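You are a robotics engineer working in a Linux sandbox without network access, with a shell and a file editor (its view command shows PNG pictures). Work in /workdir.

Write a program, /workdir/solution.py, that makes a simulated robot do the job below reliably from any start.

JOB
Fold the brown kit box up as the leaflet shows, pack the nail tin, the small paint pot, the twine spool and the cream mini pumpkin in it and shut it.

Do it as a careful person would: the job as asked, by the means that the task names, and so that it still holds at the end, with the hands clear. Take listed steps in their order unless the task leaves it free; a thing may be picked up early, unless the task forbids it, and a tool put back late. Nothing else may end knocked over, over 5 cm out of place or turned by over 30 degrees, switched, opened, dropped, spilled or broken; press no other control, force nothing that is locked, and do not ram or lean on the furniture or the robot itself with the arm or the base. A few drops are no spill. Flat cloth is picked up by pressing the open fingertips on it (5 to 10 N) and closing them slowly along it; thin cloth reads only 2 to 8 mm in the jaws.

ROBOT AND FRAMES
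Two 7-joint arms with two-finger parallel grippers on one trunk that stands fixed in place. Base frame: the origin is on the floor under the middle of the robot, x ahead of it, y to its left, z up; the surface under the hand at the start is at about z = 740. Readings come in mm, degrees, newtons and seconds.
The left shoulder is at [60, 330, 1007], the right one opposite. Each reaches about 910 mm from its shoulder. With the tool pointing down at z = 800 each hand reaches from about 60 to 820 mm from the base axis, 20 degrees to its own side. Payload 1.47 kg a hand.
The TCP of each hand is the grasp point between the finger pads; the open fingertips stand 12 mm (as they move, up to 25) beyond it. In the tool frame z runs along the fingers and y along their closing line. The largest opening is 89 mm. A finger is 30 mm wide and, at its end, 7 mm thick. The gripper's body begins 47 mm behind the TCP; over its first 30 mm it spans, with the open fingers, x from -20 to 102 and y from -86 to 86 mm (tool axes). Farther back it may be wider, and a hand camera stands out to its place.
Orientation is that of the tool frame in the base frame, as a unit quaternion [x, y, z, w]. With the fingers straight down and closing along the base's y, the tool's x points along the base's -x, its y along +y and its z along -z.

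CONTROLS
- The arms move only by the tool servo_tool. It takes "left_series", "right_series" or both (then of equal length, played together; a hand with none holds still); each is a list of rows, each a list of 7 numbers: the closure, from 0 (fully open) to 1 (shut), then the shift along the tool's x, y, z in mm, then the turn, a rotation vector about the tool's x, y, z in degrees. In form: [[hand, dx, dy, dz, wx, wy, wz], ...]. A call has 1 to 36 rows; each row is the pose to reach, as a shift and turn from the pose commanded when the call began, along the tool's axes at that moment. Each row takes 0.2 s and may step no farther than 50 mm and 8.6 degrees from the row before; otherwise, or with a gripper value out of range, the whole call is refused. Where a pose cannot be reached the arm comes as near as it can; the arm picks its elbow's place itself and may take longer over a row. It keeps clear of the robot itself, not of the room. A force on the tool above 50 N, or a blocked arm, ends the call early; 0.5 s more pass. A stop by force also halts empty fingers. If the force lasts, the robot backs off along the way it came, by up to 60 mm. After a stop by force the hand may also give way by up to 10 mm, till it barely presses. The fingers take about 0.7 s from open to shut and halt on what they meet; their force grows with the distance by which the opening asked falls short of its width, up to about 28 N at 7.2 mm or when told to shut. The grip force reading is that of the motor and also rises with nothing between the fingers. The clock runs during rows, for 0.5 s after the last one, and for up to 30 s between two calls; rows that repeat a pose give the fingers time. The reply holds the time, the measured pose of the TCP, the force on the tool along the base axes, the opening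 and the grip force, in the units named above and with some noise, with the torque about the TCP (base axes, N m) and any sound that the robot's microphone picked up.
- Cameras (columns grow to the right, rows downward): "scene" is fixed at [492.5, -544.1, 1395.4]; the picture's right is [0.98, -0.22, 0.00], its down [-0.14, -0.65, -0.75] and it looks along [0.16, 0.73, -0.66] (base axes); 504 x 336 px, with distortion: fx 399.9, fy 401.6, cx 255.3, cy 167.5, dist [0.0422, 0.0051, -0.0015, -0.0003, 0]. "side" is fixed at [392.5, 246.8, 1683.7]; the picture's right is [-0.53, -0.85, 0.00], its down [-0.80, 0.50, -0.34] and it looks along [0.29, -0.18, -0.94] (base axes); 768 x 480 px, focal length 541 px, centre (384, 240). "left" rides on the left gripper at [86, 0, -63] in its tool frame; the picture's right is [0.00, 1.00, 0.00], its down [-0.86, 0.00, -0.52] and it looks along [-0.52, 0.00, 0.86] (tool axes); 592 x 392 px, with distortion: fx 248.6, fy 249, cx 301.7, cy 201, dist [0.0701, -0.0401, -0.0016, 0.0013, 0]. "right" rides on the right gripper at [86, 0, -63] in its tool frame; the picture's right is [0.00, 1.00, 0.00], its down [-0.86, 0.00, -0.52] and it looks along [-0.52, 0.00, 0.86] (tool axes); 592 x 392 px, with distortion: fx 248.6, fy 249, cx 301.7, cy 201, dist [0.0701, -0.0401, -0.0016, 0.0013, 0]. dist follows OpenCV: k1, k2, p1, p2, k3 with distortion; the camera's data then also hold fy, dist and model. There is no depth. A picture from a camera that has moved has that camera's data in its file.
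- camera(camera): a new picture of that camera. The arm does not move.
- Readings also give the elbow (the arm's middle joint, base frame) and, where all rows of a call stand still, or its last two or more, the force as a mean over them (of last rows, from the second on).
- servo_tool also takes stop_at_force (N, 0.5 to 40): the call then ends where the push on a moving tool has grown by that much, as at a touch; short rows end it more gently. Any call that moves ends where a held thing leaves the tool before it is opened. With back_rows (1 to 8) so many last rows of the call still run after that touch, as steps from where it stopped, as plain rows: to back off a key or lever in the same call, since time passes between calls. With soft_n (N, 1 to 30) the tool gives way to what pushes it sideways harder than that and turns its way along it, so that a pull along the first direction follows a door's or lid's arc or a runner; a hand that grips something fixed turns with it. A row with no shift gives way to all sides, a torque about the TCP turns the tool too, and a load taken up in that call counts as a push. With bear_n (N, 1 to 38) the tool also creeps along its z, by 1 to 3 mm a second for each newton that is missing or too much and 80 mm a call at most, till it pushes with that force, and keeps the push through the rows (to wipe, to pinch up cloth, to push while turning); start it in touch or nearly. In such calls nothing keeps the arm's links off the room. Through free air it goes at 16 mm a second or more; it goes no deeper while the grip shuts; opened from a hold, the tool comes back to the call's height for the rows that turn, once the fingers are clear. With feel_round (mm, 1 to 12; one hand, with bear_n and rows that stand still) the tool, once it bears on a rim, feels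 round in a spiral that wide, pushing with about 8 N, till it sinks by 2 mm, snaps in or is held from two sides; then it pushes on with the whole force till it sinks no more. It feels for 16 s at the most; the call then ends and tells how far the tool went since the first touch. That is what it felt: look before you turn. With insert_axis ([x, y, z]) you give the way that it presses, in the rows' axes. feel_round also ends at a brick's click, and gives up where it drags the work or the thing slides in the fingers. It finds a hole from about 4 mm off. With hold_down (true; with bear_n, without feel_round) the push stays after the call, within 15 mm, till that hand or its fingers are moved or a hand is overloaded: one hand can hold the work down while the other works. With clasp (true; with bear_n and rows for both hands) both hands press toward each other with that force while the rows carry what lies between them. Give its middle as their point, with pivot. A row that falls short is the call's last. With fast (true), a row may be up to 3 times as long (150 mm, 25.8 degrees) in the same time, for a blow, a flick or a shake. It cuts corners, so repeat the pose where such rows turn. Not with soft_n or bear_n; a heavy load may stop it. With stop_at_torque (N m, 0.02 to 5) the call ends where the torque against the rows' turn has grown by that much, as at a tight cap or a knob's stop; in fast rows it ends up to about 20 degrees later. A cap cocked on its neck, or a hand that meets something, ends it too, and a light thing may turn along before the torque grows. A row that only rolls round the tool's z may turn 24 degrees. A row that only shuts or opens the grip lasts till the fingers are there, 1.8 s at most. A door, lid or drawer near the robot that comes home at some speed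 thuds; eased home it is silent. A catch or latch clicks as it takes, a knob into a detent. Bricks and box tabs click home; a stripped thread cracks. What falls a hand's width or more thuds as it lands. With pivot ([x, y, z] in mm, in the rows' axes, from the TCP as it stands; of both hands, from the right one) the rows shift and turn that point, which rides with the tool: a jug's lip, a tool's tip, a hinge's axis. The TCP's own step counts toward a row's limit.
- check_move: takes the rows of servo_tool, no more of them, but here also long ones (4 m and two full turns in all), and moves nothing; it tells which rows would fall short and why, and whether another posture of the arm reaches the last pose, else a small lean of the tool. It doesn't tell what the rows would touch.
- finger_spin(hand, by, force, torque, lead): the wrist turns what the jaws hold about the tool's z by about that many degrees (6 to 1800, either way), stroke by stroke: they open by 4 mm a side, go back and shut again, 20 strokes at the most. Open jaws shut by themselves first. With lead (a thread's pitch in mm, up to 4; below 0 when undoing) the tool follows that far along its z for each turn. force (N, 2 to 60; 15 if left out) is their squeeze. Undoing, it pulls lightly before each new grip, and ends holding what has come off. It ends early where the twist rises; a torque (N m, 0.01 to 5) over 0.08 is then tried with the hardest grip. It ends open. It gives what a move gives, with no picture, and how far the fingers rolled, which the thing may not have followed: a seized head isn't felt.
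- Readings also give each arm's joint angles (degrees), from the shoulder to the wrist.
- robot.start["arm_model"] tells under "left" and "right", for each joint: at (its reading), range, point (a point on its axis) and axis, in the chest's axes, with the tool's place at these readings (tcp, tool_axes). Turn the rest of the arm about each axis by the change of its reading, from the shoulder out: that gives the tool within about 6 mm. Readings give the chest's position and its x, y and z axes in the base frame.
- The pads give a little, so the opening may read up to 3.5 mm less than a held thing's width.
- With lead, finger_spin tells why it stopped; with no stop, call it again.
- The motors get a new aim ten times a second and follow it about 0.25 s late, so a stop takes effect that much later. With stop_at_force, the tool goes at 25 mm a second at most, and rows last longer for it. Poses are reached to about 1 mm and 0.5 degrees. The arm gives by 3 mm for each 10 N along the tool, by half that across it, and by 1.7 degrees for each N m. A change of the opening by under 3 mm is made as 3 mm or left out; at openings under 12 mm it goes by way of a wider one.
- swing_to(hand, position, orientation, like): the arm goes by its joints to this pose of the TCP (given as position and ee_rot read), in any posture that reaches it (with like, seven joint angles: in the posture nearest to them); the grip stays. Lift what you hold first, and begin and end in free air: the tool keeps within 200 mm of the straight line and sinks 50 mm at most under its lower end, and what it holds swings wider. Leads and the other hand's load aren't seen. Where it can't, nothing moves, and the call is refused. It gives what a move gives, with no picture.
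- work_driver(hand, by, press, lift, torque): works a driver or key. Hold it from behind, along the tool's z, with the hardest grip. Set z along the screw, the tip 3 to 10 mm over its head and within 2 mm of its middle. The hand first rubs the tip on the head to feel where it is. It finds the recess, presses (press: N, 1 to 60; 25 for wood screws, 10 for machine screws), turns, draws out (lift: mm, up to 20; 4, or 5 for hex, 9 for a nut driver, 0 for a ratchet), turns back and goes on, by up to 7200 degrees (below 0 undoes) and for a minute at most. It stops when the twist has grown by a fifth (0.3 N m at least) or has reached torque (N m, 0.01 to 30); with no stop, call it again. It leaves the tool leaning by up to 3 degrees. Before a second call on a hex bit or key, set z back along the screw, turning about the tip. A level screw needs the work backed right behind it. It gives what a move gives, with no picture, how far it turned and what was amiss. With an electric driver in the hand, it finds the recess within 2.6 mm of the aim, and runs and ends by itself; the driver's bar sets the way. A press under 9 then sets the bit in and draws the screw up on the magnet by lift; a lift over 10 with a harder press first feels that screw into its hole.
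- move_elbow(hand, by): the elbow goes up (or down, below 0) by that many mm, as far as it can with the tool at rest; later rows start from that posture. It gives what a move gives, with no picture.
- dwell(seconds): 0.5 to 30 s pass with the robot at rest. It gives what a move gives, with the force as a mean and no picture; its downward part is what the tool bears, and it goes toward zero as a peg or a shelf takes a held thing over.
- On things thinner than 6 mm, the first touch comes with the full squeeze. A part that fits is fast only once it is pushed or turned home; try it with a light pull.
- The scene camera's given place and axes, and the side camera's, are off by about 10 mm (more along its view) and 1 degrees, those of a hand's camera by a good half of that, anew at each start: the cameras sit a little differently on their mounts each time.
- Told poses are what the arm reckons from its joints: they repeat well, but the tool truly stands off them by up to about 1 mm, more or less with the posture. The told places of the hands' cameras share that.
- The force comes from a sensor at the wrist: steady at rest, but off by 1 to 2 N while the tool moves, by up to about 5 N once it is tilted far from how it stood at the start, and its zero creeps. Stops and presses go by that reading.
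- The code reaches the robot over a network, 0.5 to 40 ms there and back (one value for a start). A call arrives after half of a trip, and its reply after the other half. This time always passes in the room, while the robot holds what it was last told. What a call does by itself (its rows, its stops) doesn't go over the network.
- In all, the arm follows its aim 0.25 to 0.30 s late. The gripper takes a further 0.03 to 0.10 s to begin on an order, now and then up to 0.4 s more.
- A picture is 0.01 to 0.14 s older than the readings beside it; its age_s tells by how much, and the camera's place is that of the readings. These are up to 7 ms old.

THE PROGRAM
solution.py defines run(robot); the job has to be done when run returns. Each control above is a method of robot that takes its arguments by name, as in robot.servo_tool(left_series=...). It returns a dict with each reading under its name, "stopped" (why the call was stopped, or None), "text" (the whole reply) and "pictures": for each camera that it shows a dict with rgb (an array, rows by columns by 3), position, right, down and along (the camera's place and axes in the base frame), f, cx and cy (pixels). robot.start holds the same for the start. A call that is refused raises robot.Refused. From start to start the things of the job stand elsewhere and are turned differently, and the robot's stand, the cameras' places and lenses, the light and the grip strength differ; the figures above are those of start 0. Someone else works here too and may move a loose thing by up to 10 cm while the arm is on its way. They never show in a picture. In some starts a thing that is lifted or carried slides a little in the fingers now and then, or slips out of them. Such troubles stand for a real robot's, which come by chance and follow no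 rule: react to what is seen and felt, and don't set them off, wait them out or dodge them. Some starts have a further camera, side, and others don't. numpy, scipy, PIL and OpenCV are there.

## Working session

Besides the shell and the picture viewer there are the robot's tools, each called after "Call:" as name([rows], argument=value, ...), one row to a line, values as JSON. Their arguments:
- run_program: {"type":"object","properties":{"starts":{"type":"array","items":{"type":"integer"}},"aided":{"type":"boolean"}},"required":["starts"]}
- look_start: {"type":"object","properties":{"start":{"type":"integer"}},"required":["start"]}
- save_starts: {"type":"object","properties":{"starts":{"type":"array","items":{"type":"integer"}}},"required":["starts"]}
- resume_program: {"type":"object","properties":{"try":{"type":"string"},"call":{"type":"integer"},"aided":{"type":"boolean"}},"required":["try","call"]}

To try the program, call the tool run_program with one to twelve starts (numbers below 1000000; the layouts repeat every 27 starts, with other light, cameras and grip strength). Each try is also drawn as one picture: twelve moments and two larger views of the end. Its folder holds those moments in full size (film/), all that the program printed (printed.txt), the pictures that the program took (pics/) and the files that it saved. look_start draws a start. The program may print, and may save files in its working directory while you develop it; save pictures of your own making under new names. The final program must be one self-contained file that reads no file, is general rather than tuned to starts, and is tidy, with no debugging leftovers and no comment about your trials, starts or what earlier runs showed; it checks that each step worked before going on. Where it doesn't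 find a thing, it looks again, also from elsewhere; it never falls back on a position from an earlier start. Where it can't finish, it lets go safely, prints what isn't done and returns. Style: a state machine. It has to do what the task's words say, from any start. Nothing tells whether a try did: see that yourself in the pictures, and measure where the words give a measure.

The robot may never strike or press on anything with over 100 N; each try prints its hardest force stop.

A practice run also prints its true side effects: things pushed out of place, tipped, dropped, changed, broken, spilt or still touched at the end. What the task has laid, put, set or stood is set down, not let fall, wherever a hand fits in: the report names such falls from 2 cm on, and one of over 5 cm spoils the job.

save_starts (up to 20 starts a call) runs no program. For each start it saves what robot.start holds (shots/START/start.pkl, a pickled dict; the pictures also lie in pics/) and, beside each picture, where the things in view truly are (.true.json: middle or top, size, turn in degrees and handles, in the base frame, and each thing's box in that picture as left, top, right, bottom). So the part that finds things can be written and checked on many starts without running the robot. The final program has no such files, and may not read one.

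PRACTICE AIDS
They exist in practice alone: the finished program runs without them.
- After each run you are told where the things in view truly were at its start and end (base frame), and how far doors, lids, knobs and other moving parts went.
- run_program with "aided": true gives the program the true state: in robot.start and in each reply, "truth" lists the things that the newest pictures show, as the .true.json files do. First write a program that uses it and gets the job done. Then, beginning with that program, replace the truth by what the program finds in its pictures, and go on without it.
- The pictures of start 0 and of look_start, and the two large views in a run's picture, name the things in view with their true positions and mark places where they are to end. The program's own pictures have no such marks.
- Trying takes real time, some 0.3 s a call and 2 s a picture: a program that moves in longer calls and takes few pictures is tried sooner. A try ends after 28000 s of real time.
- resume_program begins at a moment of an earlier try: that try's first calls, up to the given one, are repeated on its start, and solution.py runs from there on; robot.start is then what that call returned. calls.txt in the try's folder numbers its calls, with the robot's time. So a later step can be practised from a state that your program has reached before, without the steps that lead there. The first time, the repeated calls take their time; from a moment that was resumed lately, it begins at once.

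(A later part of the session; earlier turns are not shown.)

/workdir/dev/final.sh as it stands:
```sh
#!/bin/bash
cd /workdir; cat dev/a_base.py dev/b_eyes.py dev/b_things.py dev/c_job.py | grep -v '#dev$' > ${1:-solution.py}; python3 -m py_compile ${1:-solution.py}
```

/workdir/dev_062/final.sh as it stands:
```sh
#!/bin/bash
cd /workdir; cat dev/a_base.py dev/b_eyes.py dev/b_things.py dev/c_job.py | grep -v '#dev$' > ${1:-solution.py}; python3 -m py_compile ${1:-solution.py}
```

```bash
cd /workdir; cat dev/b_things.py; cat dev/a_base.py
```

```text
# ---------------------------------------------------------------- the things to pack

THINGS = {  # radius, height of the rim that shows from above
    "nail tin": (24.5, 26.0),
    "small paint pot": (20.0, 35.0),
    "twine spool": (22.5, 34.0),
    "cream mini pumpkin": (22.5, 21.0),
}
CELL = 1.5
Patch = namedtuple("Patch", "place bearing length width")


def ramp(value, none, full):
    return np.clip((value - none) / (full - none), 0, 1)


def round_mean(image, inner, outer, pattern=np.ones_like):
    """The mean of a map over a ring about each cell; `pattern` weighs it by the direction."""
    reach = int(outer / CELL) + 1
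    x, y = np.mgrid[-reach:reach + 1, -reach:reach + 1] * CELL
    ring = ramp(np.hypot(x, y), inner - CELL, inner) * ramp(np.hypot(x, y), outer + CELL, outer)
    return cv2.filter2D(np.float32(image), -1, np.float32(ring * pattern(np.arctan2(y, x)) / ring.sum()))


def grid_about(place, reach):
    return table_grid(CELL, 0, place[0] - reach, place[0] + reach, place[1] - reach, place[1] + reach)


def apart(grid, places):
    """The cells that lie clear of things standing at these places."""
    return np.all([np.linalg.norm(grid[..., :2] - place, axis=-1) > 32 for place in places], axis=0)


def likeness(view, name, grid, in_box):
    """For each cell of a grid on the table: how much the picture looks like this thing standing there."""
    radius, height = THINGS[name]
    pixels = view.project(grid + height * Z)
    rgb = view.colours(pixels)
    dx, dy = np.gradient(np.dstack([np.log(rgb[..., 1] + 15), 4 * greenness(rgb), warmth(rgb)]), axis=(0, 1))
    strongest = cv2.dilate((dx * dx + dy * dy).sum(axis=2), np.ones((3, 3), np.uint8)) + 0.0006
    score = (round_mean((dx * dx - dy * dy).sum(axis=2) / strongest, radius, radius, lambda a: np.cos(2 * a))
             + round_mean(2 * (dx * dy).sum(axis=2) / strongest, radius, radius, lambda a: np.sin(2 * a)))
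    score *= ramp(round_mean(view.shows(pixels) & (rgb[..., 0] > 55), 0, radius), 0.75, 0.9)
    ground = is_table(rgb) | (rgb.min(axis=2) > 235) | in_box
    score *= ramp(round_mean(ground, radius + 8, radius + 18), 0.15, 0.4)
    warm = round_mean(warmth(rgb), 9, radius - 5)
    if name == "twine spool":
        return score * ramp(warm, 0.22, 0.32) * ramp(warm, 1.1, 0.9)
    top = warmth(view.colours(view.project(grid + 31 * Z)))
    stem = ramp(cv2.dilate(round_mean(top, 0, 2.5), np.ones((5, 5), np.uint8)) - round_mean(top, 8, 13), 0.08, 0.2)
    pale = ramp(warm, 0.3, 0.2) * ramp(round_mean(is_table(rgb) & (rgb[..., 1] < 190), 0, radius - 4), 0.6, 0.3)
    return score * pale * (0.3 + stem if name == "cream mini pumpkin" else 1 - 0.7 * stem)


def find_things(views, names, grid, box, taken=(), least=0.45):
    """The places (x, y) of the named things that these pictures show on the table or in the box."""
    in_box = np.all(np.abs(box.from_base(grid)[..., :2]) < 110, axis=-1)
    maps = np.array([np.max([likeness(view, name, grid, in_box) for view in views], axis=0) for name in names])
    maps *= apart(grid, taken)
    best, spots = maps.max(axis=0), []
    while best.max() > least and len(spots) < 8:
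        distance = np.linalg.norm(grid - grid[np.unravel_index(best.argmax(), best.shape)], axis=-1)
        spots.append(distance < 9)
        best[distance < 36] = 0
    scores = np.array([[scored[spot].max() for spot in spots] for scored in maps]).reshape(len(names), -1)
    found = {}
    for row, column in zip(*linear_sum_assignment(scores, maximize=True)):
        if scores[row, column] > least:
            weights = np.maximum(maps[row] - 0.8 * scores[row, column], 0)[spots[column]]
            found[names[row]] = np.average(grid[spots[column]][:, :2], axis=0, weights=weights)
            DBG[names[row]]=scores[row,column]  #dev
    return found


def find_patches(views, name, grid, card, taken):
    """Patches of a thing's colours and about its size, whichever way it lies; the likeliest first."""
    found = []
    for view in views:
        pixels = view.project(grid + 22 * Z)
        rgb = view.colours(pixels)
        on_card = cv2.dilate(view.silhouette(card), np.ones((5, 5), np.uint8))
        on_card = cv2.remap(on_card, pixels.astype(np.float32), None, cv2.INTER_NEAREST) > 0
        pale = (warmth(rgb) < 0.2) & (greenness(rgb) < 0.04) & (rgb[..., 1] > 70)
        mask = {"twine spool": is_card(rgb) & ~on_card, "small paint pot": pale | (warmth(rgb) > 1)}.get(name, pale)
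        mask = round_mean(mask & apart(grid, taken), 0, 3) > 0.5
        ground = round_mean(is_table(rgb) | on_card, 32, 44)
        count, labels = cv2.connectedComponents(np.uint8(mask))
        for cells in (labels == label for label in range(1, count)):
            place, sides, bearing = cv2.minAreaRect(np.float32(grid[cells][:, :2]))
            if 20 < min(sides) and 30 < max(sides) < 72 and ground[cells].mean() > 0.55:
                patch = Patch(np.array(place), bearing + 90 * (sides[0] < sides[1]), max(sides), min(sides))
                found.append((cells.sum() * CELL ** 2 / np.prod(sides) + ground[cells].mean(), patch))
    return [patch for _, patch in sorted(found, key=lambda entry: -entry[0])]
DBG={}  #dev
import re
from collections import Counter, namedtuple
from contextlib import suppress
from functools import partial
from itertools import product

import cv2
import numpy as np
from scipy.optimize import least_squares, linear_sum_assignment
from scipy.spatial.transform import Rotation

TABLE = 740.0
HANDS = ("left", "right")
U, V, Z = np.eye(3)
OPEN, WRIST, REACH = 88.9, 247.0, 690.0
SHOULDERS = {"left": np.array([60.0, 330.0]), "right": np.array([60.0, -330.0])}


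class Trouble(Exception):
    """A step did not work."""


def require(condition, complaint):
    if not condition:
        raise Trouble(complaint)


# ---------------------------------------------------------------- geometry

def sind(degrees):
    return np.sin(np.radians(degrees))


def cosd(degrees):
    return np.cos(np.radians(degrees))


def unit(vector):
    vector = np.asarray(vector, float)
    return vector / np.linalg.norm(vector)


def turn(axis, degrees):
    return Rotation.from_rotvec(unit(axis) * np.radians(degrees)).as_matrix()


def bearing_of(vector):
    return np.degrees(np.arctan2(vector[1], vector[0]))


def between(bearing, other):
    return abs((bearing - other + 180) % 360 - 180)


def leaning(toward, degrees):
    """The fingers' direction when the hand's top leans toward a level direction."""
    return -Z * cosd(degrees) - unit(toward) * sind(degrees)


def steps(first, last, most):
    return np.linspace(first, last, int(np.ceil(abs(last - first) / most)) + 1)


def fingertip(width):
    """How far the fingertips stand beyond the TCP at this opening."""
    return np.sqrt(55.0 ** 2 - (width / 2 - 9) ** 2) - 29.9


class Pose:
    """A TCP pose in the base frame, with the jaws' opening."""

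    def __init__(self, position, axes, width):
        self.position, self.axes, self.width = np.array(position, float), np.array(axes, float), width

    def shifted(self, by):
        return Pose(self.position + by, self.axes, self.width)

    def back(self, distance):
        """Drawn back along the fingers."""
        return self.shifted(-distance * self.axes[:, 2])

    def opened(self, width):
        return Pose(self.position, self.axes, width)

    def height(self):
        """How high the fingertips are over the table."""
        return self.position[2] + self.axes[2, 2] * fingertip(self.width) - TABLE

    def spin(self, other):
        return Rotation.from_matrix(self.axes.T @ other.axes).as_rotvec(degrees=True)

    def toward(self, other, part):
        return Pose(self.position + part * (other.position - self.position),
                    self.axes @ Rotation.from_rotvec(part * self.spin(other), degrees=True).as_matrix(),
                    self.width + part * (other.width - self.width))

    def longest_step(self, goal, done, pace):
        """The share of the way to a goal that the next row may cover."""
        distance, rise = np.linalg.norm(goal.position - self.position), goal.height() - self.height()
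        if rise < distance / 2:
            pace = min(pace, np.interp(self.height() + done * rise, [75, 130], [13, 45]))
        return 1 / max(distance / pace, np.linalg.norm(self.spin(goal)) / 7.5, 1)


class Frame:
    """Axes on the table. For the box: u across it, v toward its lid, z up. It may be mirrored."""

    def __init__(self, x, y, heading, mirror=1):
        self.origin, self.heading, self.mirror = np.array([x, y, TABLE]), heading, mirror
        self.axes = turn(Z, heading) @ np.diag([1.0, mirror, 1.0])

    def to_base(self, points):
        return self.origin + np.asarray(points, float) @ self.axes.T

    def moved(self, by, heading=0.0):
        return Frame(*self.to_base(by)[:2], self.heading + heading, self.mirror)

    def from_base(self, points):
        return (np.asarray(points, float) - self.origin) @ self.axes

    def pose(self, point, along, camera, width=0.0, finger=None):
        """Puts the fingertips' middle at a point, or the pad's end of the finger on the side `finger`."""
        z = unit(self.axes @ along)
        x = self.axes @ camera
        x = unit(x - z * (x @ z))
        y = np.cross(z, x)
        position = self.to_base(point) - z * fingertip(width)
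        if finger is not None:
            position -= y * np.sign(y @ (self.axes @ finger)) * width / 2
        return Pose(position, np.column_stack([x, y, z]), width)


# ---------------------------------------------------------------- the arms

class Arms:
    """Moves the hands through poses and keeps the newest readings."""

    def __init__(self, robot):
        self.robot, self.reading = robot, robot.start
        self.aim = {hand: self.measured(hand) for hand in HANDS}
        self.carrying, self.bearing, self.clicks = None, None, 0

    def measured(self, hand):
        axes = Rotation.from_quat(self.reading[hand + "_ee_rot"]).as_matrix()
        return Pose(self.reading[hand + "_position"], axes, self.width(hand))

    def width(self, hand):
        return float(np.clip(self.reading[hand + "_gripper_width"], 0, OPEN))

    def force(self, hand):
        return np.array(self.reading[hand + "_force"], float)

    def _rows(self, paths, pace):
        """Splits paths of equal length into rows that go in step. Near the table the hands go gently."""
        rows = {hand: [] for hand in paths}
        last = {hand: self.aim[hand] for hand in paths}
        for goals in zip(*paths.values()):
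            goals, done = dict(zip(paths, goals)), 0.0
            parts = []
            while done < 1 - 1e-6:
                done += min(last[hand].longest_step(goal, done, pace) for hand, goal in goals.items())
                parts.append(done)
            for hand, goal in goals.items():
                rows[hand] += [last[hand].toward(goal, part / done) for part in parts]
            last = goals
        return rows

    def _row(self, hand, pose):
        start = self.aim[hand]
        closure = np.clip(1 - pose.width / OPEN, 0, 1)
        return [float(value) for value in (closure, *((pose.position - start.position) @ start.axes), *start.spin(pose))]

    def move_both(self, paths, pace=45.0, **options):
        """Plays the paths; `pace` is the longest step of a row. Tells why it stopped, or None."""
        rows = self._rows(paths, pace)
        while any(rows.values()):
            series = {hand: [self._row(hand, pose) for pose in poses[:36]] for hand, poses in rows.items()}
            spun = np.max([np.linalg.norm(np.array(part)[:, 4:], axis=1) for part in series.values()], axis=0)
            count = int(np.argmax(spun > 90)) if spun.max() > 90 else len(spun)
            self.reading = self.robot.servo_tool(
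                **{hand + "_series": part[:count] for hand, part in series.items()}, **options)
            self.clicks += sum(line.count("click") for line in self.reading["text"].splitlines() if "heard" in line)
            stopped, before = self.reading["stopped"], dict(self.aim)
            if not stopped:
                self.aim.update({hand: poses[count - 1] for hand, poses in rows.items()})
                if any(float(miss) > 10 for miss in re.findall(r"short by ([\d.]+) mm", self.reading["text"])):
                    self.aim.update({hand: self.measured(hand).opened(self.aim[hand].width) for hand in rows})
                    raise Trouble("a pose is out of reach")
                rows = {hand: poses[count:] for hand, poses in rows.items()}
                continue
            for hand in rows if "as was asked" in stopped else HANDS:
                self.aim[hand] = self.measured(hand).opened(self.aim[hand].width)
            if "as was asked" in stopped:
                return stopped
            if "left the tool" not in stopped or self.carrying:
                raise Trouble(stopped)
            row = int(re.search(r"row (\d+)", stopped).group(1)) - 1
            left = len(next(iter(rows.values()))) - row
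            rows = self._rows({hand: rows[hand][row:] if hand in rows else [before[hand]] * left for hand in HANDS}, pace)
        return None

    def move(self, hand, *poses, **options):
        return self.move_both({hand: list(poses)}, **options)

    def jaws(self, hand, width):
        return self.move(hand, self.aim[hand].opened(width))

    def bear(self, hand, force):
        """Presses straight down with this force and keeps pressing while the other hand works."""
        down = (-Z @ self.aim[hand].axes).tolist()
        self.move(hand, *[self.aim[hand]] * 7, bear_n=force, insert_axis=down, hold_down=True)
        self.bearing = hand

    def ease(self):
        """Ends such a press."""
        hand, self.bearing = self.bearing, None
        self.move(hand, self.aim[hand].shifted(12 * Z), self.aim[hand].shifted(40 * Z))
        self.aim[hand] = self.measured(hand).opened(self.aim[hand].width)

    def wait(self, seconds):
        self.reading = self.robot.dwell(seconds=seconds)

    def posture(self, hand, pose):
        """Joint angles of a relaxed, elbow-up posture for a pose."""
        side = 1 if hand == "left" else -1
        wrist = pose.position - WRIST * pose.axes[:, 2]
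        ahead, inward = wrist[0] - 60, 330 - side * wrist[1]
        bearing = bearing_of((ahead, inward))
        camera = bearing_of((pose.axes[0, 0], -side * pose.axes[1, 0]))
        reach = np.hypot(ahead, inward)
        shoulder = np.interp(reach, [300, 600, 700], [-8, 38, 60])
        elbow = np.interp(reach, [300, 600, 700], [163, 95, 55])
        return [bearing, shoulder, 0.0, elbow, 0.0, 180 - shoulder - elbow, (bearing - camera + 180) % 360 - 180]

    def twisted(self, hand):
        """Whether the wrist has flipped over on its way."""
        joints = self.reading[hand + "_joint angles"]
        return abs(joints[4]) > 95 or joints[5] < 0

    def swing(self, hand, pose):
        orientation = Rotation.from_matrix(pose.axes).as_quat()
        try:
            self.reading = self.robot.swing_to(hand=hand, position=pose.position.tolist(), orientation=orientation.tolist(),
                                               like=[float(angle) for angle in self.posture(hand, pose)])
        except self.robot.Refused:
            self.move(hand, pose.opened(self.aim[hand].width))
        else:
            self.aim[hand] = self.measured(hand).opened(self.aim[hand].width)
```

```bash
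cd /workdir; cat dev/b_eyes.py; cat dev/z_dev.py; cat dev/drop.py dev/fall.py dev/off.py
```

```text
# ---------------------------------------------------------------- the box's shape

SIDE_HINGE, END_HINGE, EAR_HINGE, CARD, WALL = 86.5, 81.5, 78.3, 3.0, 48.0


def both_halves(half):
    return half + [(-u, v) for u, v in half[::-1]]


def cut_blank():
    """The flat blank's panels: name -> (parent, a point on the crease, the way out from it, outline)."""
    panels = {
        "bottom": (None, (0, 0), (0, 1), both_halves([(86.5, -81.5), (86.5, 81.5)])),
        "front wall": ("bottom", (0, -81.5), (0, -1), both_halves([(87, -81.5), (87, -129.5)])),
        "wall top": ("front wall", (0, -129.5), (0, -1), both_halves([(87, -129.5), (87, -136.2)])),
        "inner wall": ("wall top", (0, -136.2), (0, -1), both_halves(
            [(83.5, -136.2), (80.5, -182), (64, -182), (62, -185), (32, -185), (30, -182)])),
        "back wall": ("bottom", (0, 81.5), (0, 1), both_halves([(85, 81.5), (85, 129.7)])),
        "lid": ("back wall", (0, 129.7), (0, 1), both_halves([(82, 129.7), (82, 282.8)])),
        "flap": ("lid", (0, 282.8), (0, 1), both_halves([(75.5, 282.8), (65.5, 323)])),
    }
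    for name, sign in (("near", -1), ("far", 1)):
        def sided(outline):
            return [(sign * u, v) for u, v in outline]

        panels[name + " side"] = ("bottom", (sign * 86.5, 0), (sign, 0),
                                  sided([(86.5, -78.3), (135, -78.3), (135, 78.3), (86.5, 78.3)]))
        for end, out, tip in (("front", -1, 138.3), ("back", 1, 133)):
            ear = [(89.5, 78.3), (132, 78.3), (132, tip - 16), (122, tip), (93, tip), (89.5, tip - 4)]
            panels[f"{name} {end} ear"] = (name + " side", (0, out * 78.3), (0, out),
                                           sided([(u, out * v) for u, v in ear]))
        panels[name + " wing"] = ("lid", (sign * 82, 0), (sign, 0), sided(
            [(82, 137), (92, 141), (101, 147), (111, 162), (122, 181), (122, 263), (82, 276)]))
    return panels


PANELS = cut_blank()


def rim_points(outline, spacing=5.0):
    """Points along an outline, halfway through the card, and the outline's direction at each."""
    points, directions = [], []
    corners = np.column_stack([outline, np.full(len(outline), CARD / 2)])
    for first, last in zip(corners, np.roll(corners, -1, axis=0)):
        count = max(int(np.linalg.norm(last - first) / spacing), 1)
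        for part in (np.arange(count) + 0.5) / count:
            points.append(first + part * (last - first))
            directions.append(unit(last - first))
    return np.array(points), np.array(directions)


RIMS = {name: rim_points(panel[3]) for name, panel in PANELS.items()}


def fold_up(frame, angles):
    """Where the panels are at these angles: name -> (matrix, shift), from the flat blank to the base frame."""
    placed = {None: (frame.axes, frame.origin)}
    for name, (parent, crease, out, _) in PANELS.items():
        matrix, shift = placed[parent]
        fold, pivot = turn((out[1], -out[0], 0), angles.get(name, 0)), np.array([*crease, CARD / 2])
        placed[name] = (matrix @ fold, shift + matrix @ (pivot - fold @ pivot))
    del placed[None]
    return placed


# ---------------------------------------------------------------- pictures

class View:
    """A picture, where it was taken from, and how its camera sits wrong on its mount."""

    def __init__(self, camera, picture, error, balance):
        self.camera, self.error = camera, error
        self.position = np.array(picture["position"], float)
        self.axes = np.column_stack([picture[axis] for axis in ("right", "down", "along")])
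        self.focal = np.array([picture["f"], picture.get("fy", picture["f"])])
        self.centre = np.array([picture["cx"], picture["cy"]])
        self.distortion = np.array(picture.get("dist", np.zeros(5)), float)
        self.rgb = cv2.GaussianBlur(picture["rgb"].astype(np.float32), (0, 0), 0.7) * np.float32(balance)

    def place(self, error=None):
        error = self.error if error is None else error
        return self.position + self.axes @ error[:3], self.axes @ Rotation.from_rotvec(error[3:], degrees=True).as_matrix()

    def project(self, points, error=None):
        position, axes = self.place(error)
        local = (np.asarray(points, float) - position) @ axes
        x, y = np.moveaxis(np.clip(local[..., :2] / np.maximum(local[..., 2:], 1), -1.7, 1.7), -1, 0)
        k1, k2, p1, p2, k3 = self.distortion
        r = np.minimum(x * x + y * y, 2.4)
        gain = 1 + r * (k1 + r * (k2 + r * k3))
        bent = [x * gain + 2 * p1 * x * y + p2 * (r + 2 * x * x), y * gain + p1 * (r + 2 * y * y) + 2 * p2 * x * y]
        return np.stack(bent, axis=-1) * self.focal + self.centre

    def on_level(self, pixels, height):
        """The points at this height over the table that these pixels show."""
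        position, axes = self.place()
        flat = cv2.undistortPoints(((pixels - self.centre) / self.focal).reshape(-1, 1, 2), np.eye(3), self.distortion)
        rays = np.column_stack([flat.reshape(-1, 2), np.ones(len(pixels))]) @ axes.T
        return position + rays * (TABLE + height - position[2]) / np.minimum(rays[:, 2:], -0.01)

    def shows(self, pixels, margin=3):
        return np.all((pixels > margin) & (pixels < np.array(self.rgb.shape[1::-1]) - 1 - margin), axis=-1)

    def colours(self, pixels):
        return cv2.remap(self.rgb, pixels.astype(np.float32), None, cv2.INTER_LINEAR)

    def silhouette(self, placed):
        mask = np.zeros(self.rgb.shape[:2], np.uint8)
        for name, (matrix, shift) in placed.items():
            for face in (-CARD / 2, CARD / 2):
                pixels = self.project((RIMS[name][0] + face * Z) @ matrix.T + shift)
                cv2.fillPoly(mask, [np.round(8 * pixels).astype(np.int32)], 1, shift=3)
        return mask


def greenness(rgb):
    return (rgb[..., 1] - rgb[..., 0]) / (rgb[..., 1] + 10)


def warmth(rgb):
    return (rgb[..., 0] - rgb[..., 2]) / (rgb[..., 1] + 10)


def is_table(rgb):
    return (greenness(rgb) > 0.05) & (rgb[..., 1] > 45) & (warmth(rgb) < 0.14)


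def is_card(rgb):
    return (warmth(rgb) > 0.17) & (greenness(rgb) < 0.05) & (rgb[..., 0] > 70)


def table_grid(step, height=0.0, near=330, far=1000, right=-520, left=640):
    x, y = np.meshgrid(np.arange(near, far, step), np.arange(right, left, step), indexing="ij")
    return np.stack([x, y, np.full(x.shape, TABLE + height)], axis=-1).astype(float)


class Eyes:
    """Takes pictures and fits the box's model to them."""

    def __init__(self, robot):
        self.robot = robot
        self.cameras = list(robot.start["pictures"])
        self.errors = {camera: np.zeros(6) for camera in self.cameras}
        self.balance = {}
        self.edge = None

    def view(self, camera, picture=None):
        picture = picture or self.robot.camera(camera=camera)["pictures"][camera]
        if camera not in self.balance:
            raw = View(camera, picture, self.errors[camera], 1)
            pixels = raw.project(table_grid(12, 0, 460, 860, -230, 370))
            rgb = raw.colours(pixels)[raw.shows(pixels)]
            rgb = rgb[(rgb[:, 1] > 60) & (rgb[:, 1] < 245) & (rgb[:, 1] > 1.03 * rgb[:, 2])]
            if len(rgb) < 150:
                return raw
            table = np.median(rgb[greenness(rgb) > np.percentile(greenness(rgb), 80) - 0.03], axis=0)
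            self.balance[camera] = np.array([0.89, 1, 0.87]) * table[1] / table
        return View(camera, picture, self.errors[camera], self.balance[camera])

    def rough_box(self, views, angles, mirrors=(1, -1), step=4):
        """Slides the box's shape over a map of the table. The result is good to a centimetre or two."""
        grid = table_grid(step, CARD, 150, 1050, -600, 750)
        green, card = np.zeros((2, *grid.shape[:2]), np.float32)
        for view in views:
            rgb = view.colours(view.project(grid))
            green, card = green + is_table(rgb), card + is_card(rgb)
        evidence = (card - green) / np.maximum(card + green, 1)
        evidence[grid[..., 0] < 400] = 0
        best, half = (-np.inf,), 352 // step
        for heading in range(-60, 61, 4):
            for mirror in mirrors:
                shape = np.zeros((2 * half + 1,) * 2, np.uint8)
                for name, (matrix, shift) in fold_up(Frame(0, 0, heading, mirror), angles).items():
                    corners = (RIMS[name][0] @ matrix.T + shift)[:, 1::-1]
                    cv2.fillPoly(shape, [np.round(corners / step + half).astype(np.int32)], 1)
                ring = cv2.dilate(shape, np.ones((11, 11), np.uint8)) - shape
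                weights = np.float32(shape / shape.sum() - ring / ring.sum())
                score = cv2.filter2D(evidence, -1, weights, borderType=cv2.BORDER_CONSTANT)
                peak = np.unravel_index(score.argmax(), score.shape)
                if score[peak] > best[0]:
                    best = (score[peak], Frame(*grid[peak][:2], heading, mirror))
        self.score = best[0]  #dev
        return best[1] if best[0] > 0.6 else None

    def outline(self, view, placed, reach):
        """Looks for the card's outline near where the model puts it, up to `reach` mm away.

        Gives a list of (panel, points on the flat blank, outward normals, pixels found, mm per pixel), and how
        many points were looked for on each panel.
        """
        mask, matches, sought = view.silhouette(placed), [], {}
        for name, (matrix, shift) in placed.items():
            flat, directions = RIMS[name]
            points = flat @ matrix.T + shift
            pixels = view.project(points)
            along = view.project(points + directions @ matrix.T) - pixels
            normals = along[:, ::-1] * [1, -1] / (np.linalg.norm(along, axis=1, keepdims=True) + 1e-9)
            scale = (points - view.position) @ view.axes[:, 2] / view.focal[0]

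            def covered(distance):
                spots = pixels + normals * (distance * (1.5 + 2.5 / scale))[:, None]
                return cv2.remap(mask, spots[None].astype(np.float32), None, cv2.INTER_NEAREST)[0] > 0

            ahead, behind = covered(1), covered(-1)
            keep = (ahead != behind) & ~np.where(ahead, covered(-2.2), covered(2.2)) & view.shows(pixels, 6) & (scale > 0.2)
            normals = normals * np.where(ahead, -1, 1)[:, None]
            face = np.sign(np.sum((view.project(points + matrix[:, 2]) - pixels) * normals, axis=1))
            flat = flat + CARD / 2 * face[:, None] * Z
            flat, normals, scale = flat[keep], normals[keep], scale[keep]
            if not keep.any():
                continue
            pixels = view.project(flat @ matrix.T + shift)
            span = int(2 * max(reach / np.median(scale), 2.5)) + 5
            offsets = np.arange(-span, span + 1) / 2
            rgb = view.colours(pixels[:, None] + offsets[:, None] * normals[:, None])
            over_floor = view.on_level(pixels + 3 * normals, 0)[:, :1] < (self.edge.origin[0] if self.edge else 0)
            tan = rgb[..., 0] - rgb[..., 2] + 0.5 * over_floor * rgb[..., 0]
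            drop = tan[:, :-4] - tan[:, 4:]
            valid = is_card(rgb[:, :-8]) & (rgb[:, 8:, 1] > 45) & (over_floor | is_table(rgb[:, 8:]))
            merit = drop[:, 2:-2] * valid * np.exp(-(offsets[4:-4] / span * 2) ** 2 / 2)
            rows, peak = np.arange(len(flat)), merit.argmax(axis=1) + 2
            before, at, after = (drop[rows, peak + shift] for shift in (-1, 0, 1))
            found = offsets[peak + 2] + np.clip((before - after) / np.minimum(before - 2 * at + after, -1e-3), -1, 1) / 4
            good = merit.max(axis=1) > 12
            sought[name] = len(flat)
            matches.append((name, flat[good], normals[good], (pixels + found[:, None] * normals)[good], scale[good]))
        return matches, sought

    def fit(self, views, frame, angles, creases=(), calibrate=(), reaches=(14, 7, 4)):
        """Moves the box, the named creases and the named cameras' mounts till the model's outline meets the pictures.

        Gives the frame, the angles, and for each view the share of the outline that was met.
        """
        def unpack(x):
            moved = Frame(*(frame.origin[:2] + x[:2]), frame.heading + x[2], frame.mirror)
            folded = {**angles, **{name: angles.get(name, 0) + by for name, by in zip(creases, x[3:])}}
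            return moved, folded, dict(zip(calibrate, x[3 + len(creases):].reshape(-1, 6)))

        def misses(x):
            moved, folded, errors = unpack(x)
            placed, gaps = fold_up(moved, folded), []
            for view, (matches, _) in zip(views, outlines):
                points = [flat @ placed[name][0].T + placed[name][1] for name, flat, *_ in matches]
                normals, pixels = (np.concatenate([match[k] for match in matches] + [np.zeros((0, 2))]) for k in (2, 3))
                seen = view.project(np.concatenate(points + [np.zeros((0, 3))]), errors.get(view.camera))
                gaps.append(np.sum((seen - pixels) * normals, axis=1))
            return gaps

        x = np.concatenate([np.zeros(3 + len(creases)), *[self.errors[camera] for camera in calibrate]])
        slack = np.array([60, 60, 20] + [40] * len(creases) + [6, 6, 8, 0.7, 0.7, 0.7] * len(calibrate))
        for reach in reaches:
            outlines = [self.outline(view, fold_up(*unpack(x)[:2]), reach) for view in views]
            x = least_squares(lambda x: np.concatenate([*misses(x), x / slack]), x, loss="cauchy",
                              f_scale=max(reach / 6, 0.7), x_scale=slack, max_nfev=12, diff_step=None).x
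            for camera, error in unpack(x)[2].items():
                self.errors[camera][:] = error
        met = [np.sum(np.abs(gaps) < 1.3) / max(sum(sought.values()), 1) for gaps, (_, sought) in zip(misses(x), outlines)]
        return *unpack(x)[:2], met

    def support(self, views, frame, angles):
        """How well the pictures bear out the model: outline points that are met count for it, the others against."""
        outlines = [self.outline(view, fold_up(frame, angles), 4) for view in views]
        return sum(sum(len(match[1]) for match in matches) - 0.3 * sum(sought.values()) for matches, sought in outlines)

    def likeliest(self, views, frame, angles, crease, others):
        """A crease's expected angle, unless the pictures clearly speak for one of the others."""
        supports = {angle: self.support(views, frame, {**angles, crease: angle}) for angle in others}
        supports[angles.get(crease, 0)] = self.support(views, frame, angles) + 25
        return max(supports, key=supports.get)

    def find_edge(self, views):
        """The table's near edge, as a frame on it with its first axis pointing in over the table."""
        points = []
        for view in views:
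            grid = table_grid(1, 0, 340, 500, -220, 380)[:, ::6]
            pixels = view.project(grid)
            rgb, shown = view.colours(pixels), view.shows(pixels)
            green = cv2.blur(greenness(rgb), (1, 3))
            rise = (green[6:] - green[:-6]) * (is_table(rgb[6:]) & ~is_card(rgb[:-6]) | is_table(rgb[6:]) & (rgb[:-6, :, 1] < 0.85 * rgb[6:, :, 1]))
            rise *= shown[6:] & shown[:-6] & (rgb[:-6, :, 1] > 45)
            for column in np.flatnonzero(rise.max(axis=0) > 0.08):
                peak = rise[:, column].argmax()
                near = slice(max(peak - 4, 0), peak + 5)
                weights = np.maximum(rise[near, column] - rise[peak, column] / 2, 0)
                points.append(np.average(grid[3:-3][near, column, :2], axis=0, weights=weights))
        if len(points) < 30:
            return None
        x, y = np.array(points).T
        start = x[np.argmax((np.abs(x - x[:, None]) < 4).sum(axis=1))]
        at, slope = least_squares(lambda line: line[0] + line[1] * y - x, [start, 0], loss="cauchy").x
        return Frame(at, 0, -np.degrees(np.arctan(slope)))

# ---------------------------------------------------------------- dev harness
import pickle, sys
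np.set_printoptions(precision=1, suppress=True, linewidth=200)
SHORT={'near side':'sN','far side':'sF','near front ear':'feN','far front ear':'feF','near back ear':'beN','far back ear':'beF','front wall':'front','wall top':'top','inner wall':'inner','back wall':'back','lid':'lid','near wing':'wN','far wing':'wF','flap':'flap'}
_print=print
def print(*a,**k):
    with open('log.txt','a') as f: _print(*a,file=f)
class Spy:
    """robot proxy: keeps the truth and the pictures"""
    def __init__(s,robot): s.r=robot; s.start=robot.start; s.Refused=robot.Refused; s.th={}; s.pics=[]; s.t=0; s.n=0; s.take(robot.start); s.dev=None
    def take(s,rep):
        s.t=rep.get('time',s.t); t=rep.get('truth')
        if t:
            if isinstance(t,dict): t=t.get('things',t)
            for x in t: s.th[x['name'].replace('brown kit box','').strip() or 'box']=dict(x,seen=s.t)
        for c,p in (rep.get('pictures') or {}).items(): s.pics.append((c,p))
    def __getattr__(s,name):
        def call(**kw):
            s.n+=1
            try: rep=getattr(s.r,name)(**kw)
            except s.Refused as e: print('!! refused',name,str(e)[:200]); raise
            s.take(rep)
            ex=[l[:200] for l in rep['text'].split('\n') if name!='camera' and not l.startswith(('left_','right_','time','chest')) and 'joints allow' not in l and 'stops so far' not in l and 'as was asked' not in l and 'hardest press' not in l]
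            f=sys._getframe(1)
            while f.f_code.co_name in ('move_both','move','jaws','wait','swing','travel','pinch'): f=f.f_back
            if ex: print(f'!! {s.t:.0f} {f.f_code.co_name}:{f.f_lineno}',' / '.join(ex))
            if name!='camera' and s.dev and s.dev.job.box:
                s.dev.job.arms.reading=rep
                open('moves.txt','a').write(f'{s.n} {f.f_code.co_name}:{f.f_lineno} {name[:5]} '+s.dev.state()+'\n')
            return rep
        return call
class Dev:
    def __init__(s,job,truth=False):
        s.job=job; s.spy=job.robot; s.spy.dev=s; job.dev=s; s.k=0; s.use=truth; s.prior=None; s.aided=bool(s.spy.th); s.snaps=True
        for h in HANDS:
            if job.arms.aim[h].width<2.5: job.arms.aim[h].width=0.
    def true(s):
        th=s.spy.th; b=th['box']; yaw=b['yaw']; m=1 if cosd(yaw)>0 else -1
        f=Frame(b['centre'][0],b['centre'][1],(yaw if m>0 else yaw%360-180),m); ang={}; fresh=[]
        for n,x in th.items():
            if 'now' in x:
                n=n.replace('lid wing','wing').replace('lid flap','flap').replace('left','near' if m>0 else 'far').replace('right','far' if m>0 else 'near')
                if n in SHORT:
                    ang[n]=x['now']
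                    if x['seen']>s.spy.t-.3: fresh.append(n)
        return f,ang,fresh
    def line(s):
        f,ang,fresh=s.true(); B=s.job.box
        return f"d{B.from_base(f.origin)[:2]} {f.heading-B.heading:.1f} t{s.spy.th['box'].get('tilt','')} "+' '.join(f"{SHORT[n]}={ang[n]:.0f}" for n in SHORT if n in fresh and abs(ang[n])>.5)
    def angles(s,tag,*cams):
        if not (s.aided and s.snaps): return
        for c in cams or ('side' if 'side' in s.job.eyes.cameras else 'scene',): s.spy.camera(camera=c)
        print(f'  {s.spy.t:.0f}s #{s.spy.n} {tag}:',s.line())
    def before(s,creases): s.prior=(vars(s.job.box).copy(),dict(s.job.angles),creases)
    def compare(s,tag,met):
        j=s.job; s.k+=1
        cr=s.prior[2] if s.prior else ()
        print(f'{s.spy.t:.0f}s #{s.spy.n} {tag}{s.k} {j.box.origin[:2]} {j.box.heading:.1f} met{np.round(np.array(met)*100).astype(int)}',' '.join(f'{SHORT[n]}={j.angles[n]:.0f}' for n in cr),'| '+s.line() if s.aided else '', f'edge {j.eyes.edge.origin[0]:.1f} {j.eyes.edge.heading:.2f}' if tag=='survey' else '')
        T=s.true() if s.aided else None
        pickle.dump(dict(tag=tag,call=s.spy.n,pics=s.spy.pics[-(8 if tag=='survey' else 2+len(j.fixed_cameras)):],prior=s.prior,errors=j.eyes.errors,balance=j.eyes.balance,edge=vars(j.eyes.edge),box=vars(j.box),angles=j.angles,fixed=j.fixed_cameras,things=j.things,packed=j.packed,true=T and (vars(T[0]),T[1]),th=s.spy.th),open(f'look{s.k:02d}.pkl','wb'))
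        if s.use and s.aided and tag!='survey':
            f,ang,_=T
            if np.linalg.norm(f.origin-j.box.origin)>3 or abs(f.heading-j.box.heading)>1.5: j.box=f; print('  (truth used)')
            for n in cr:
                if n in ang and abs(ang[n]-j.angles[n])>4: j.angles[n]=ang[n]
    FIRST='survey'; STOP=(); STATE=None; TRUTH=False; HOOK=None; SNAPS=True
    @classmethod
    def wrap(c,robot):
        j=Job(Spy(robot)); d=c(j,truth=c.TRUTH); d.snaps=c.SNAPS
        if c.STATE: d.restore(c.STATE)
        if c.HOOK: c.HOOK(j)
        return j,c.FIRST
    def next(s,state):
        if state in s.STOP: return 'done'
        return state
    def note(s,t): print(f'  {s.spy.t:.0f}s #{s.spy.n} {t}')
    def things(s,views=None):
        j=s.job; s.k+=1
        s.note('things '+' '.join(f"{n[-5:]}{p.round()}:{DBG[n]:.2f}"+(f" e{np.linalg.norm(p-s.spy.th[n]['centre'][:2]):.1f}" if n in s.spy.th else '') for n,p in j.things.items()))
        if views: pickle.dump(dict(pics=s.spy.pics[-4:],errors=j.eyes.errors,balance=j.eyes.balance,box=vars(j.box),th=s.spy.th,found=j.things,packed=j.packed),open(f'find{s.k:02d}.pkl','wb'))
    CHEAT=False
    def rough(s,n,places):
        t=s.spy.th.get(n); s.note(f"rough {n} {np.round(places).tolist()} true {t and (t['centre'],t['tilt'],t['yaw'])}")
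        s.dump('rough',n,s.spy.pics[-4:])
        if s.CHEAT and t and not any(np.linalg.norm(p-t['centre'][:2])<25 for p in places): places=[np.array(t['centre'][:2])]+places
        return places
    def dump(s,tag,n,pics,**kw):
        j=s.job; s.k+=1
        pickle.dump(dict(pics=pics,errors=j.eyes.errors,balance=j.eyes.balance,box=vars(j.box),angles=j.angles,th=s.spy.th,name=n,dropped=j.dropped,others=j.others(n),**kw),open(f'{tag}{s.k:02d}.pkl','wb'))
    def fallen(s,n,place):
        j=s.job; t=s.spy.th.get(n); p=j.lying.get(n)
        s.note(f"above {n} {j.things.get(n)} "+(f"lying {p.bearing:.0f} {p.length:.0f}x{p.width:.0f}" if p else f'{DBG.get(n,0):.2f}')+f" true {t and (t['centre'],t['tilt'],t['yaw'])}")
        s.dump('above',n,s.spy.pics[-1:],place=place)
    def aimed(s,n,place,seen):
        t=s.spy.th.get(n); j=s.job; s.k+=1
        if n not in seen or np.linalg.norm(seen[n]-place)>3.5 or DBG[n]<.4 or (t and np.linalg.norm(seen[n]-t['centre'][:2])>3.5):
            s.note(f"aim {n} was {place} seen {seen.get(n)} {DBG[n]:.2f} true {t and t['centre']}")
            pickle.dump(dict(pics=s.spy.pics[-1:],errors=j.eyes.errors,balance=j.eyes.balance,box=vars(j.box),th=s.spy.th,place=place,name=n),open(f'aim{s.k:02d}.pkl','wb'))
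    def packed(s,n):
        j=s.job
        if s.aided and s.snaps: s.spy.camera(camera=j.grasp.hand)
        t=s.spy.th.get(n); s.note(f"packed {n} {j.grasp.hand} {np.round(j.grasp[2:]).astype(int)} "+(f"off {j.box.from_base(t['centre'])[:2]-j.box.from_base((*j.packed[n],0))[:2]} z{t['foot_top_z']} t{t['tilt']}" if t else ''))
    def probe(s,tag):
        j=s.job; e=j.eyes; vs=[e.view(c) for c in (*HANDS,*j.fixed_cameras)]; s.k+=1
        b,a,met=e.fit(vs,j.box,j.angles,('lid',))
        s.note(f"probe {tag} {j.box.from_base(b.origin)[:2]} {b.heading-j.box.heading:.1f} lid={a['lid']:.0f} met{np.round(np.array(met)*100).astype(int)} "+(s.line() if s.aided else ''))
        T=s.true() if s.aided else None
        pickle.dump(dict(tag=tag,pics=s.spy.pics[-len(vs):],errors=e.errors,balance=e.balance,edge=vars(e.edge),box=vars(j.box),angles=j.angles,true=T and (vars(T[0]),T[1])),open(f'probe{s.k:02d}.pkl','wb'))
    def state(s):
        a=s.job.arms; B=s.job.box; o=f"{a.reading['time']:.1f}"
        for n,h in (('F',s.job.front_hand),('L',s.job.lid_hand)):
            m=a.measured(h); o+=f" |{n} {B.from_base(m.position+m.axes[:,2]*fingertip(m.width))} F{a.force(h)@B.axes} w{m.width:.1f} q{np.array(a.reading[h+'_joint angles']).round().astype(int)}"
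        return o
    def restore(s,path):
        d=pickle.loads(path); j=s.job
        def fr(v): return Frame(*v['origin'][:2],v['heading'],v['mirror'])
        j.box=fr(d['box']); j.angles=d['angles']; j.eyes.errors=d['errors']; j.eyes.balance=d['balance']; j.eyes.edge=fr(d['edge']); j.fixed_cameras=d['fixed']; j.eyes.cameras=list(d['errors']); j.things=d.get('things') or {}; j.packed=d.get('packed') or {}

def drop_hook(j):
    """practice only: the first time each thing is carried, it is let fall"""
    seed=int(abs(j.robot.start['left_position'][0]*10+j.robot.start['right_position'][1]*100))+DROP_SEED
    rng=np.random.default_rng(seed); done=set(); place=j.place
    def dropping():
        n,h=j.grasp[:2]; a=j.arms
        if n in done or n not in DROP_WHAT: return place()
        done.add(n); kind=rng.choice(DROP_KINDS)
        at={'mat':(rng.uniform(150,210),rng.uniform(-110,80)),'wall':(rng.uniform(112,130),rng.uniform(-60,60)),'box':(rng.uniform(-20,60),rng.uniform(-40,40))}[kind]
        p=j.box.to_base((*at,0))[:2]
        if kind=='mat' and any(np.linalg.norm(p-q)<70 for q in j.others(n).values()): p=j.box.to_base((135,at[1],0))[:2]
        tilt=j.grasp.tilt+(rng.uniform(78,88) if n=='nail tin' else rng.uniform(55,85))
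        f=Frame(*p,bearing_of(p-SHOULDERS[h])+rng.uniform(-20,20))
        # turn it over in the air: the camera stays on top
        hi=f.pose(150*Z,leaning(-U,j.grasp.tilt),U,GRIP); t=min(tilt,82)
        turned=f.pose(105*Z,leaning(-U,t),Z+U,GRIP)
        a.move(h,a.aim[h].shifted(60*Z),hi,turned.shifted(30*Z),turned)
        j.dev.note(f'DROP {n} {kind} at {p} tilt {t-j.grasp.tilt:.0f}')
        a.carrying=None; a.jaws(h,75); a.wait(1); a.move(h,turned.opened(75).shifted(40*Z),hi.opened(GRIP).shifted(20*Z)); a.carrying=h
        raise Trouble('dropped on purpose')
    j.place=dropping
DROP_SEED=0; DROP_WHAT=list(THINGS); DROP_KINDS=['mat','mat','wall','box']
Dev.HOOK=drop_hook; TRIES.update(place=12,find=8)
exec(open('/workdir/dev/off.py').read()); exec(open('/workdir/dev/b_things.py').read())
def fr(v): return Frame(*v['origin'][:2],v['heading'],v['mirror'])
def load(f):
    d=pickle.load(open(f,'rb')); d['views']=[View(c,p,d['errors'][c],d['balance'][c]) for c,p in d['pics']]; d['B']=fr(d['box']); d['card']=fold_up(d['B'],d['angles']); return d
def mark(v,pts,h=22):
    im=v.rgb.clip(0,255).astype(np.uint8).copy()
    for p,c in pts: cv2.circle(im,tuple(v.project(np.array([*p[:2],TABLE+h])).astype(int).tolist()),4,c,1)
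    return im
import sys; sys.path.insert(0,'/workdir/dev')
import pickle,json,glob,time
exec(open('/workdir/dev/a_base.py').read()); exec(open('/workdir/dev/b_eyes.py').read())
np.set_printoptions(precision=1,suppress=True,linewidth=200)
def truth(s):
    th={}
    for f in glob.glob(f'/workdir/shots/{s}/pics/*.true.json'):
        for t in json.load(open(f))['things']: th[t['name'].replace('brown kit box','').strip() or 'box']=t
    return th
def start(s): return pickle.load(open(f'/workdir/shots/{s}/start.pkl','rb'))
class Fake:
    def __init__(s,st): s.start=st
def tframe(b):
    yaw=b['yaw']; m=1 if cosd(yaw)>0 else -1
    return Frame(b['centre'][0],b['centre'][1],(yaw if m>0 else yaw%360-180),m)
def draw(e,v,f,ang,k=2,reach=5):
    im=cv2.resize(v.rgb.clip(0,255).astype(np.uint8)[...,::-1],None,fx=k,fy=k,interpolation=cv2.INTER_CUBIC).copy()
    pl=fold_up(f,ang)
    for n,(M,t) in pl.items():
        for p in v.project(RIMS[n][0]@M.T+t): cv2.circle(im,tuple(((p+.5)*k).astype(int)),1,(255,0,0),-1)
    for m in e.outline(v,pl,reach)[0]:
        for p in m[3]: cv2.circle(im,tuple(((p+.5)*k).astype(int)),1,(0,0,255),-1)
    return im
```

```bash
cd /workdir; dev/final.sh; wc -l solution.py; grep -n "dev\b\|DBG" solution.py | head; python3 -m pyflakes solution.py 2>&1 | head; awk 'length>130' solution.py | wc -l
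```

```text
1509 solution.py
python3.13: No module named pyflakes
6
```

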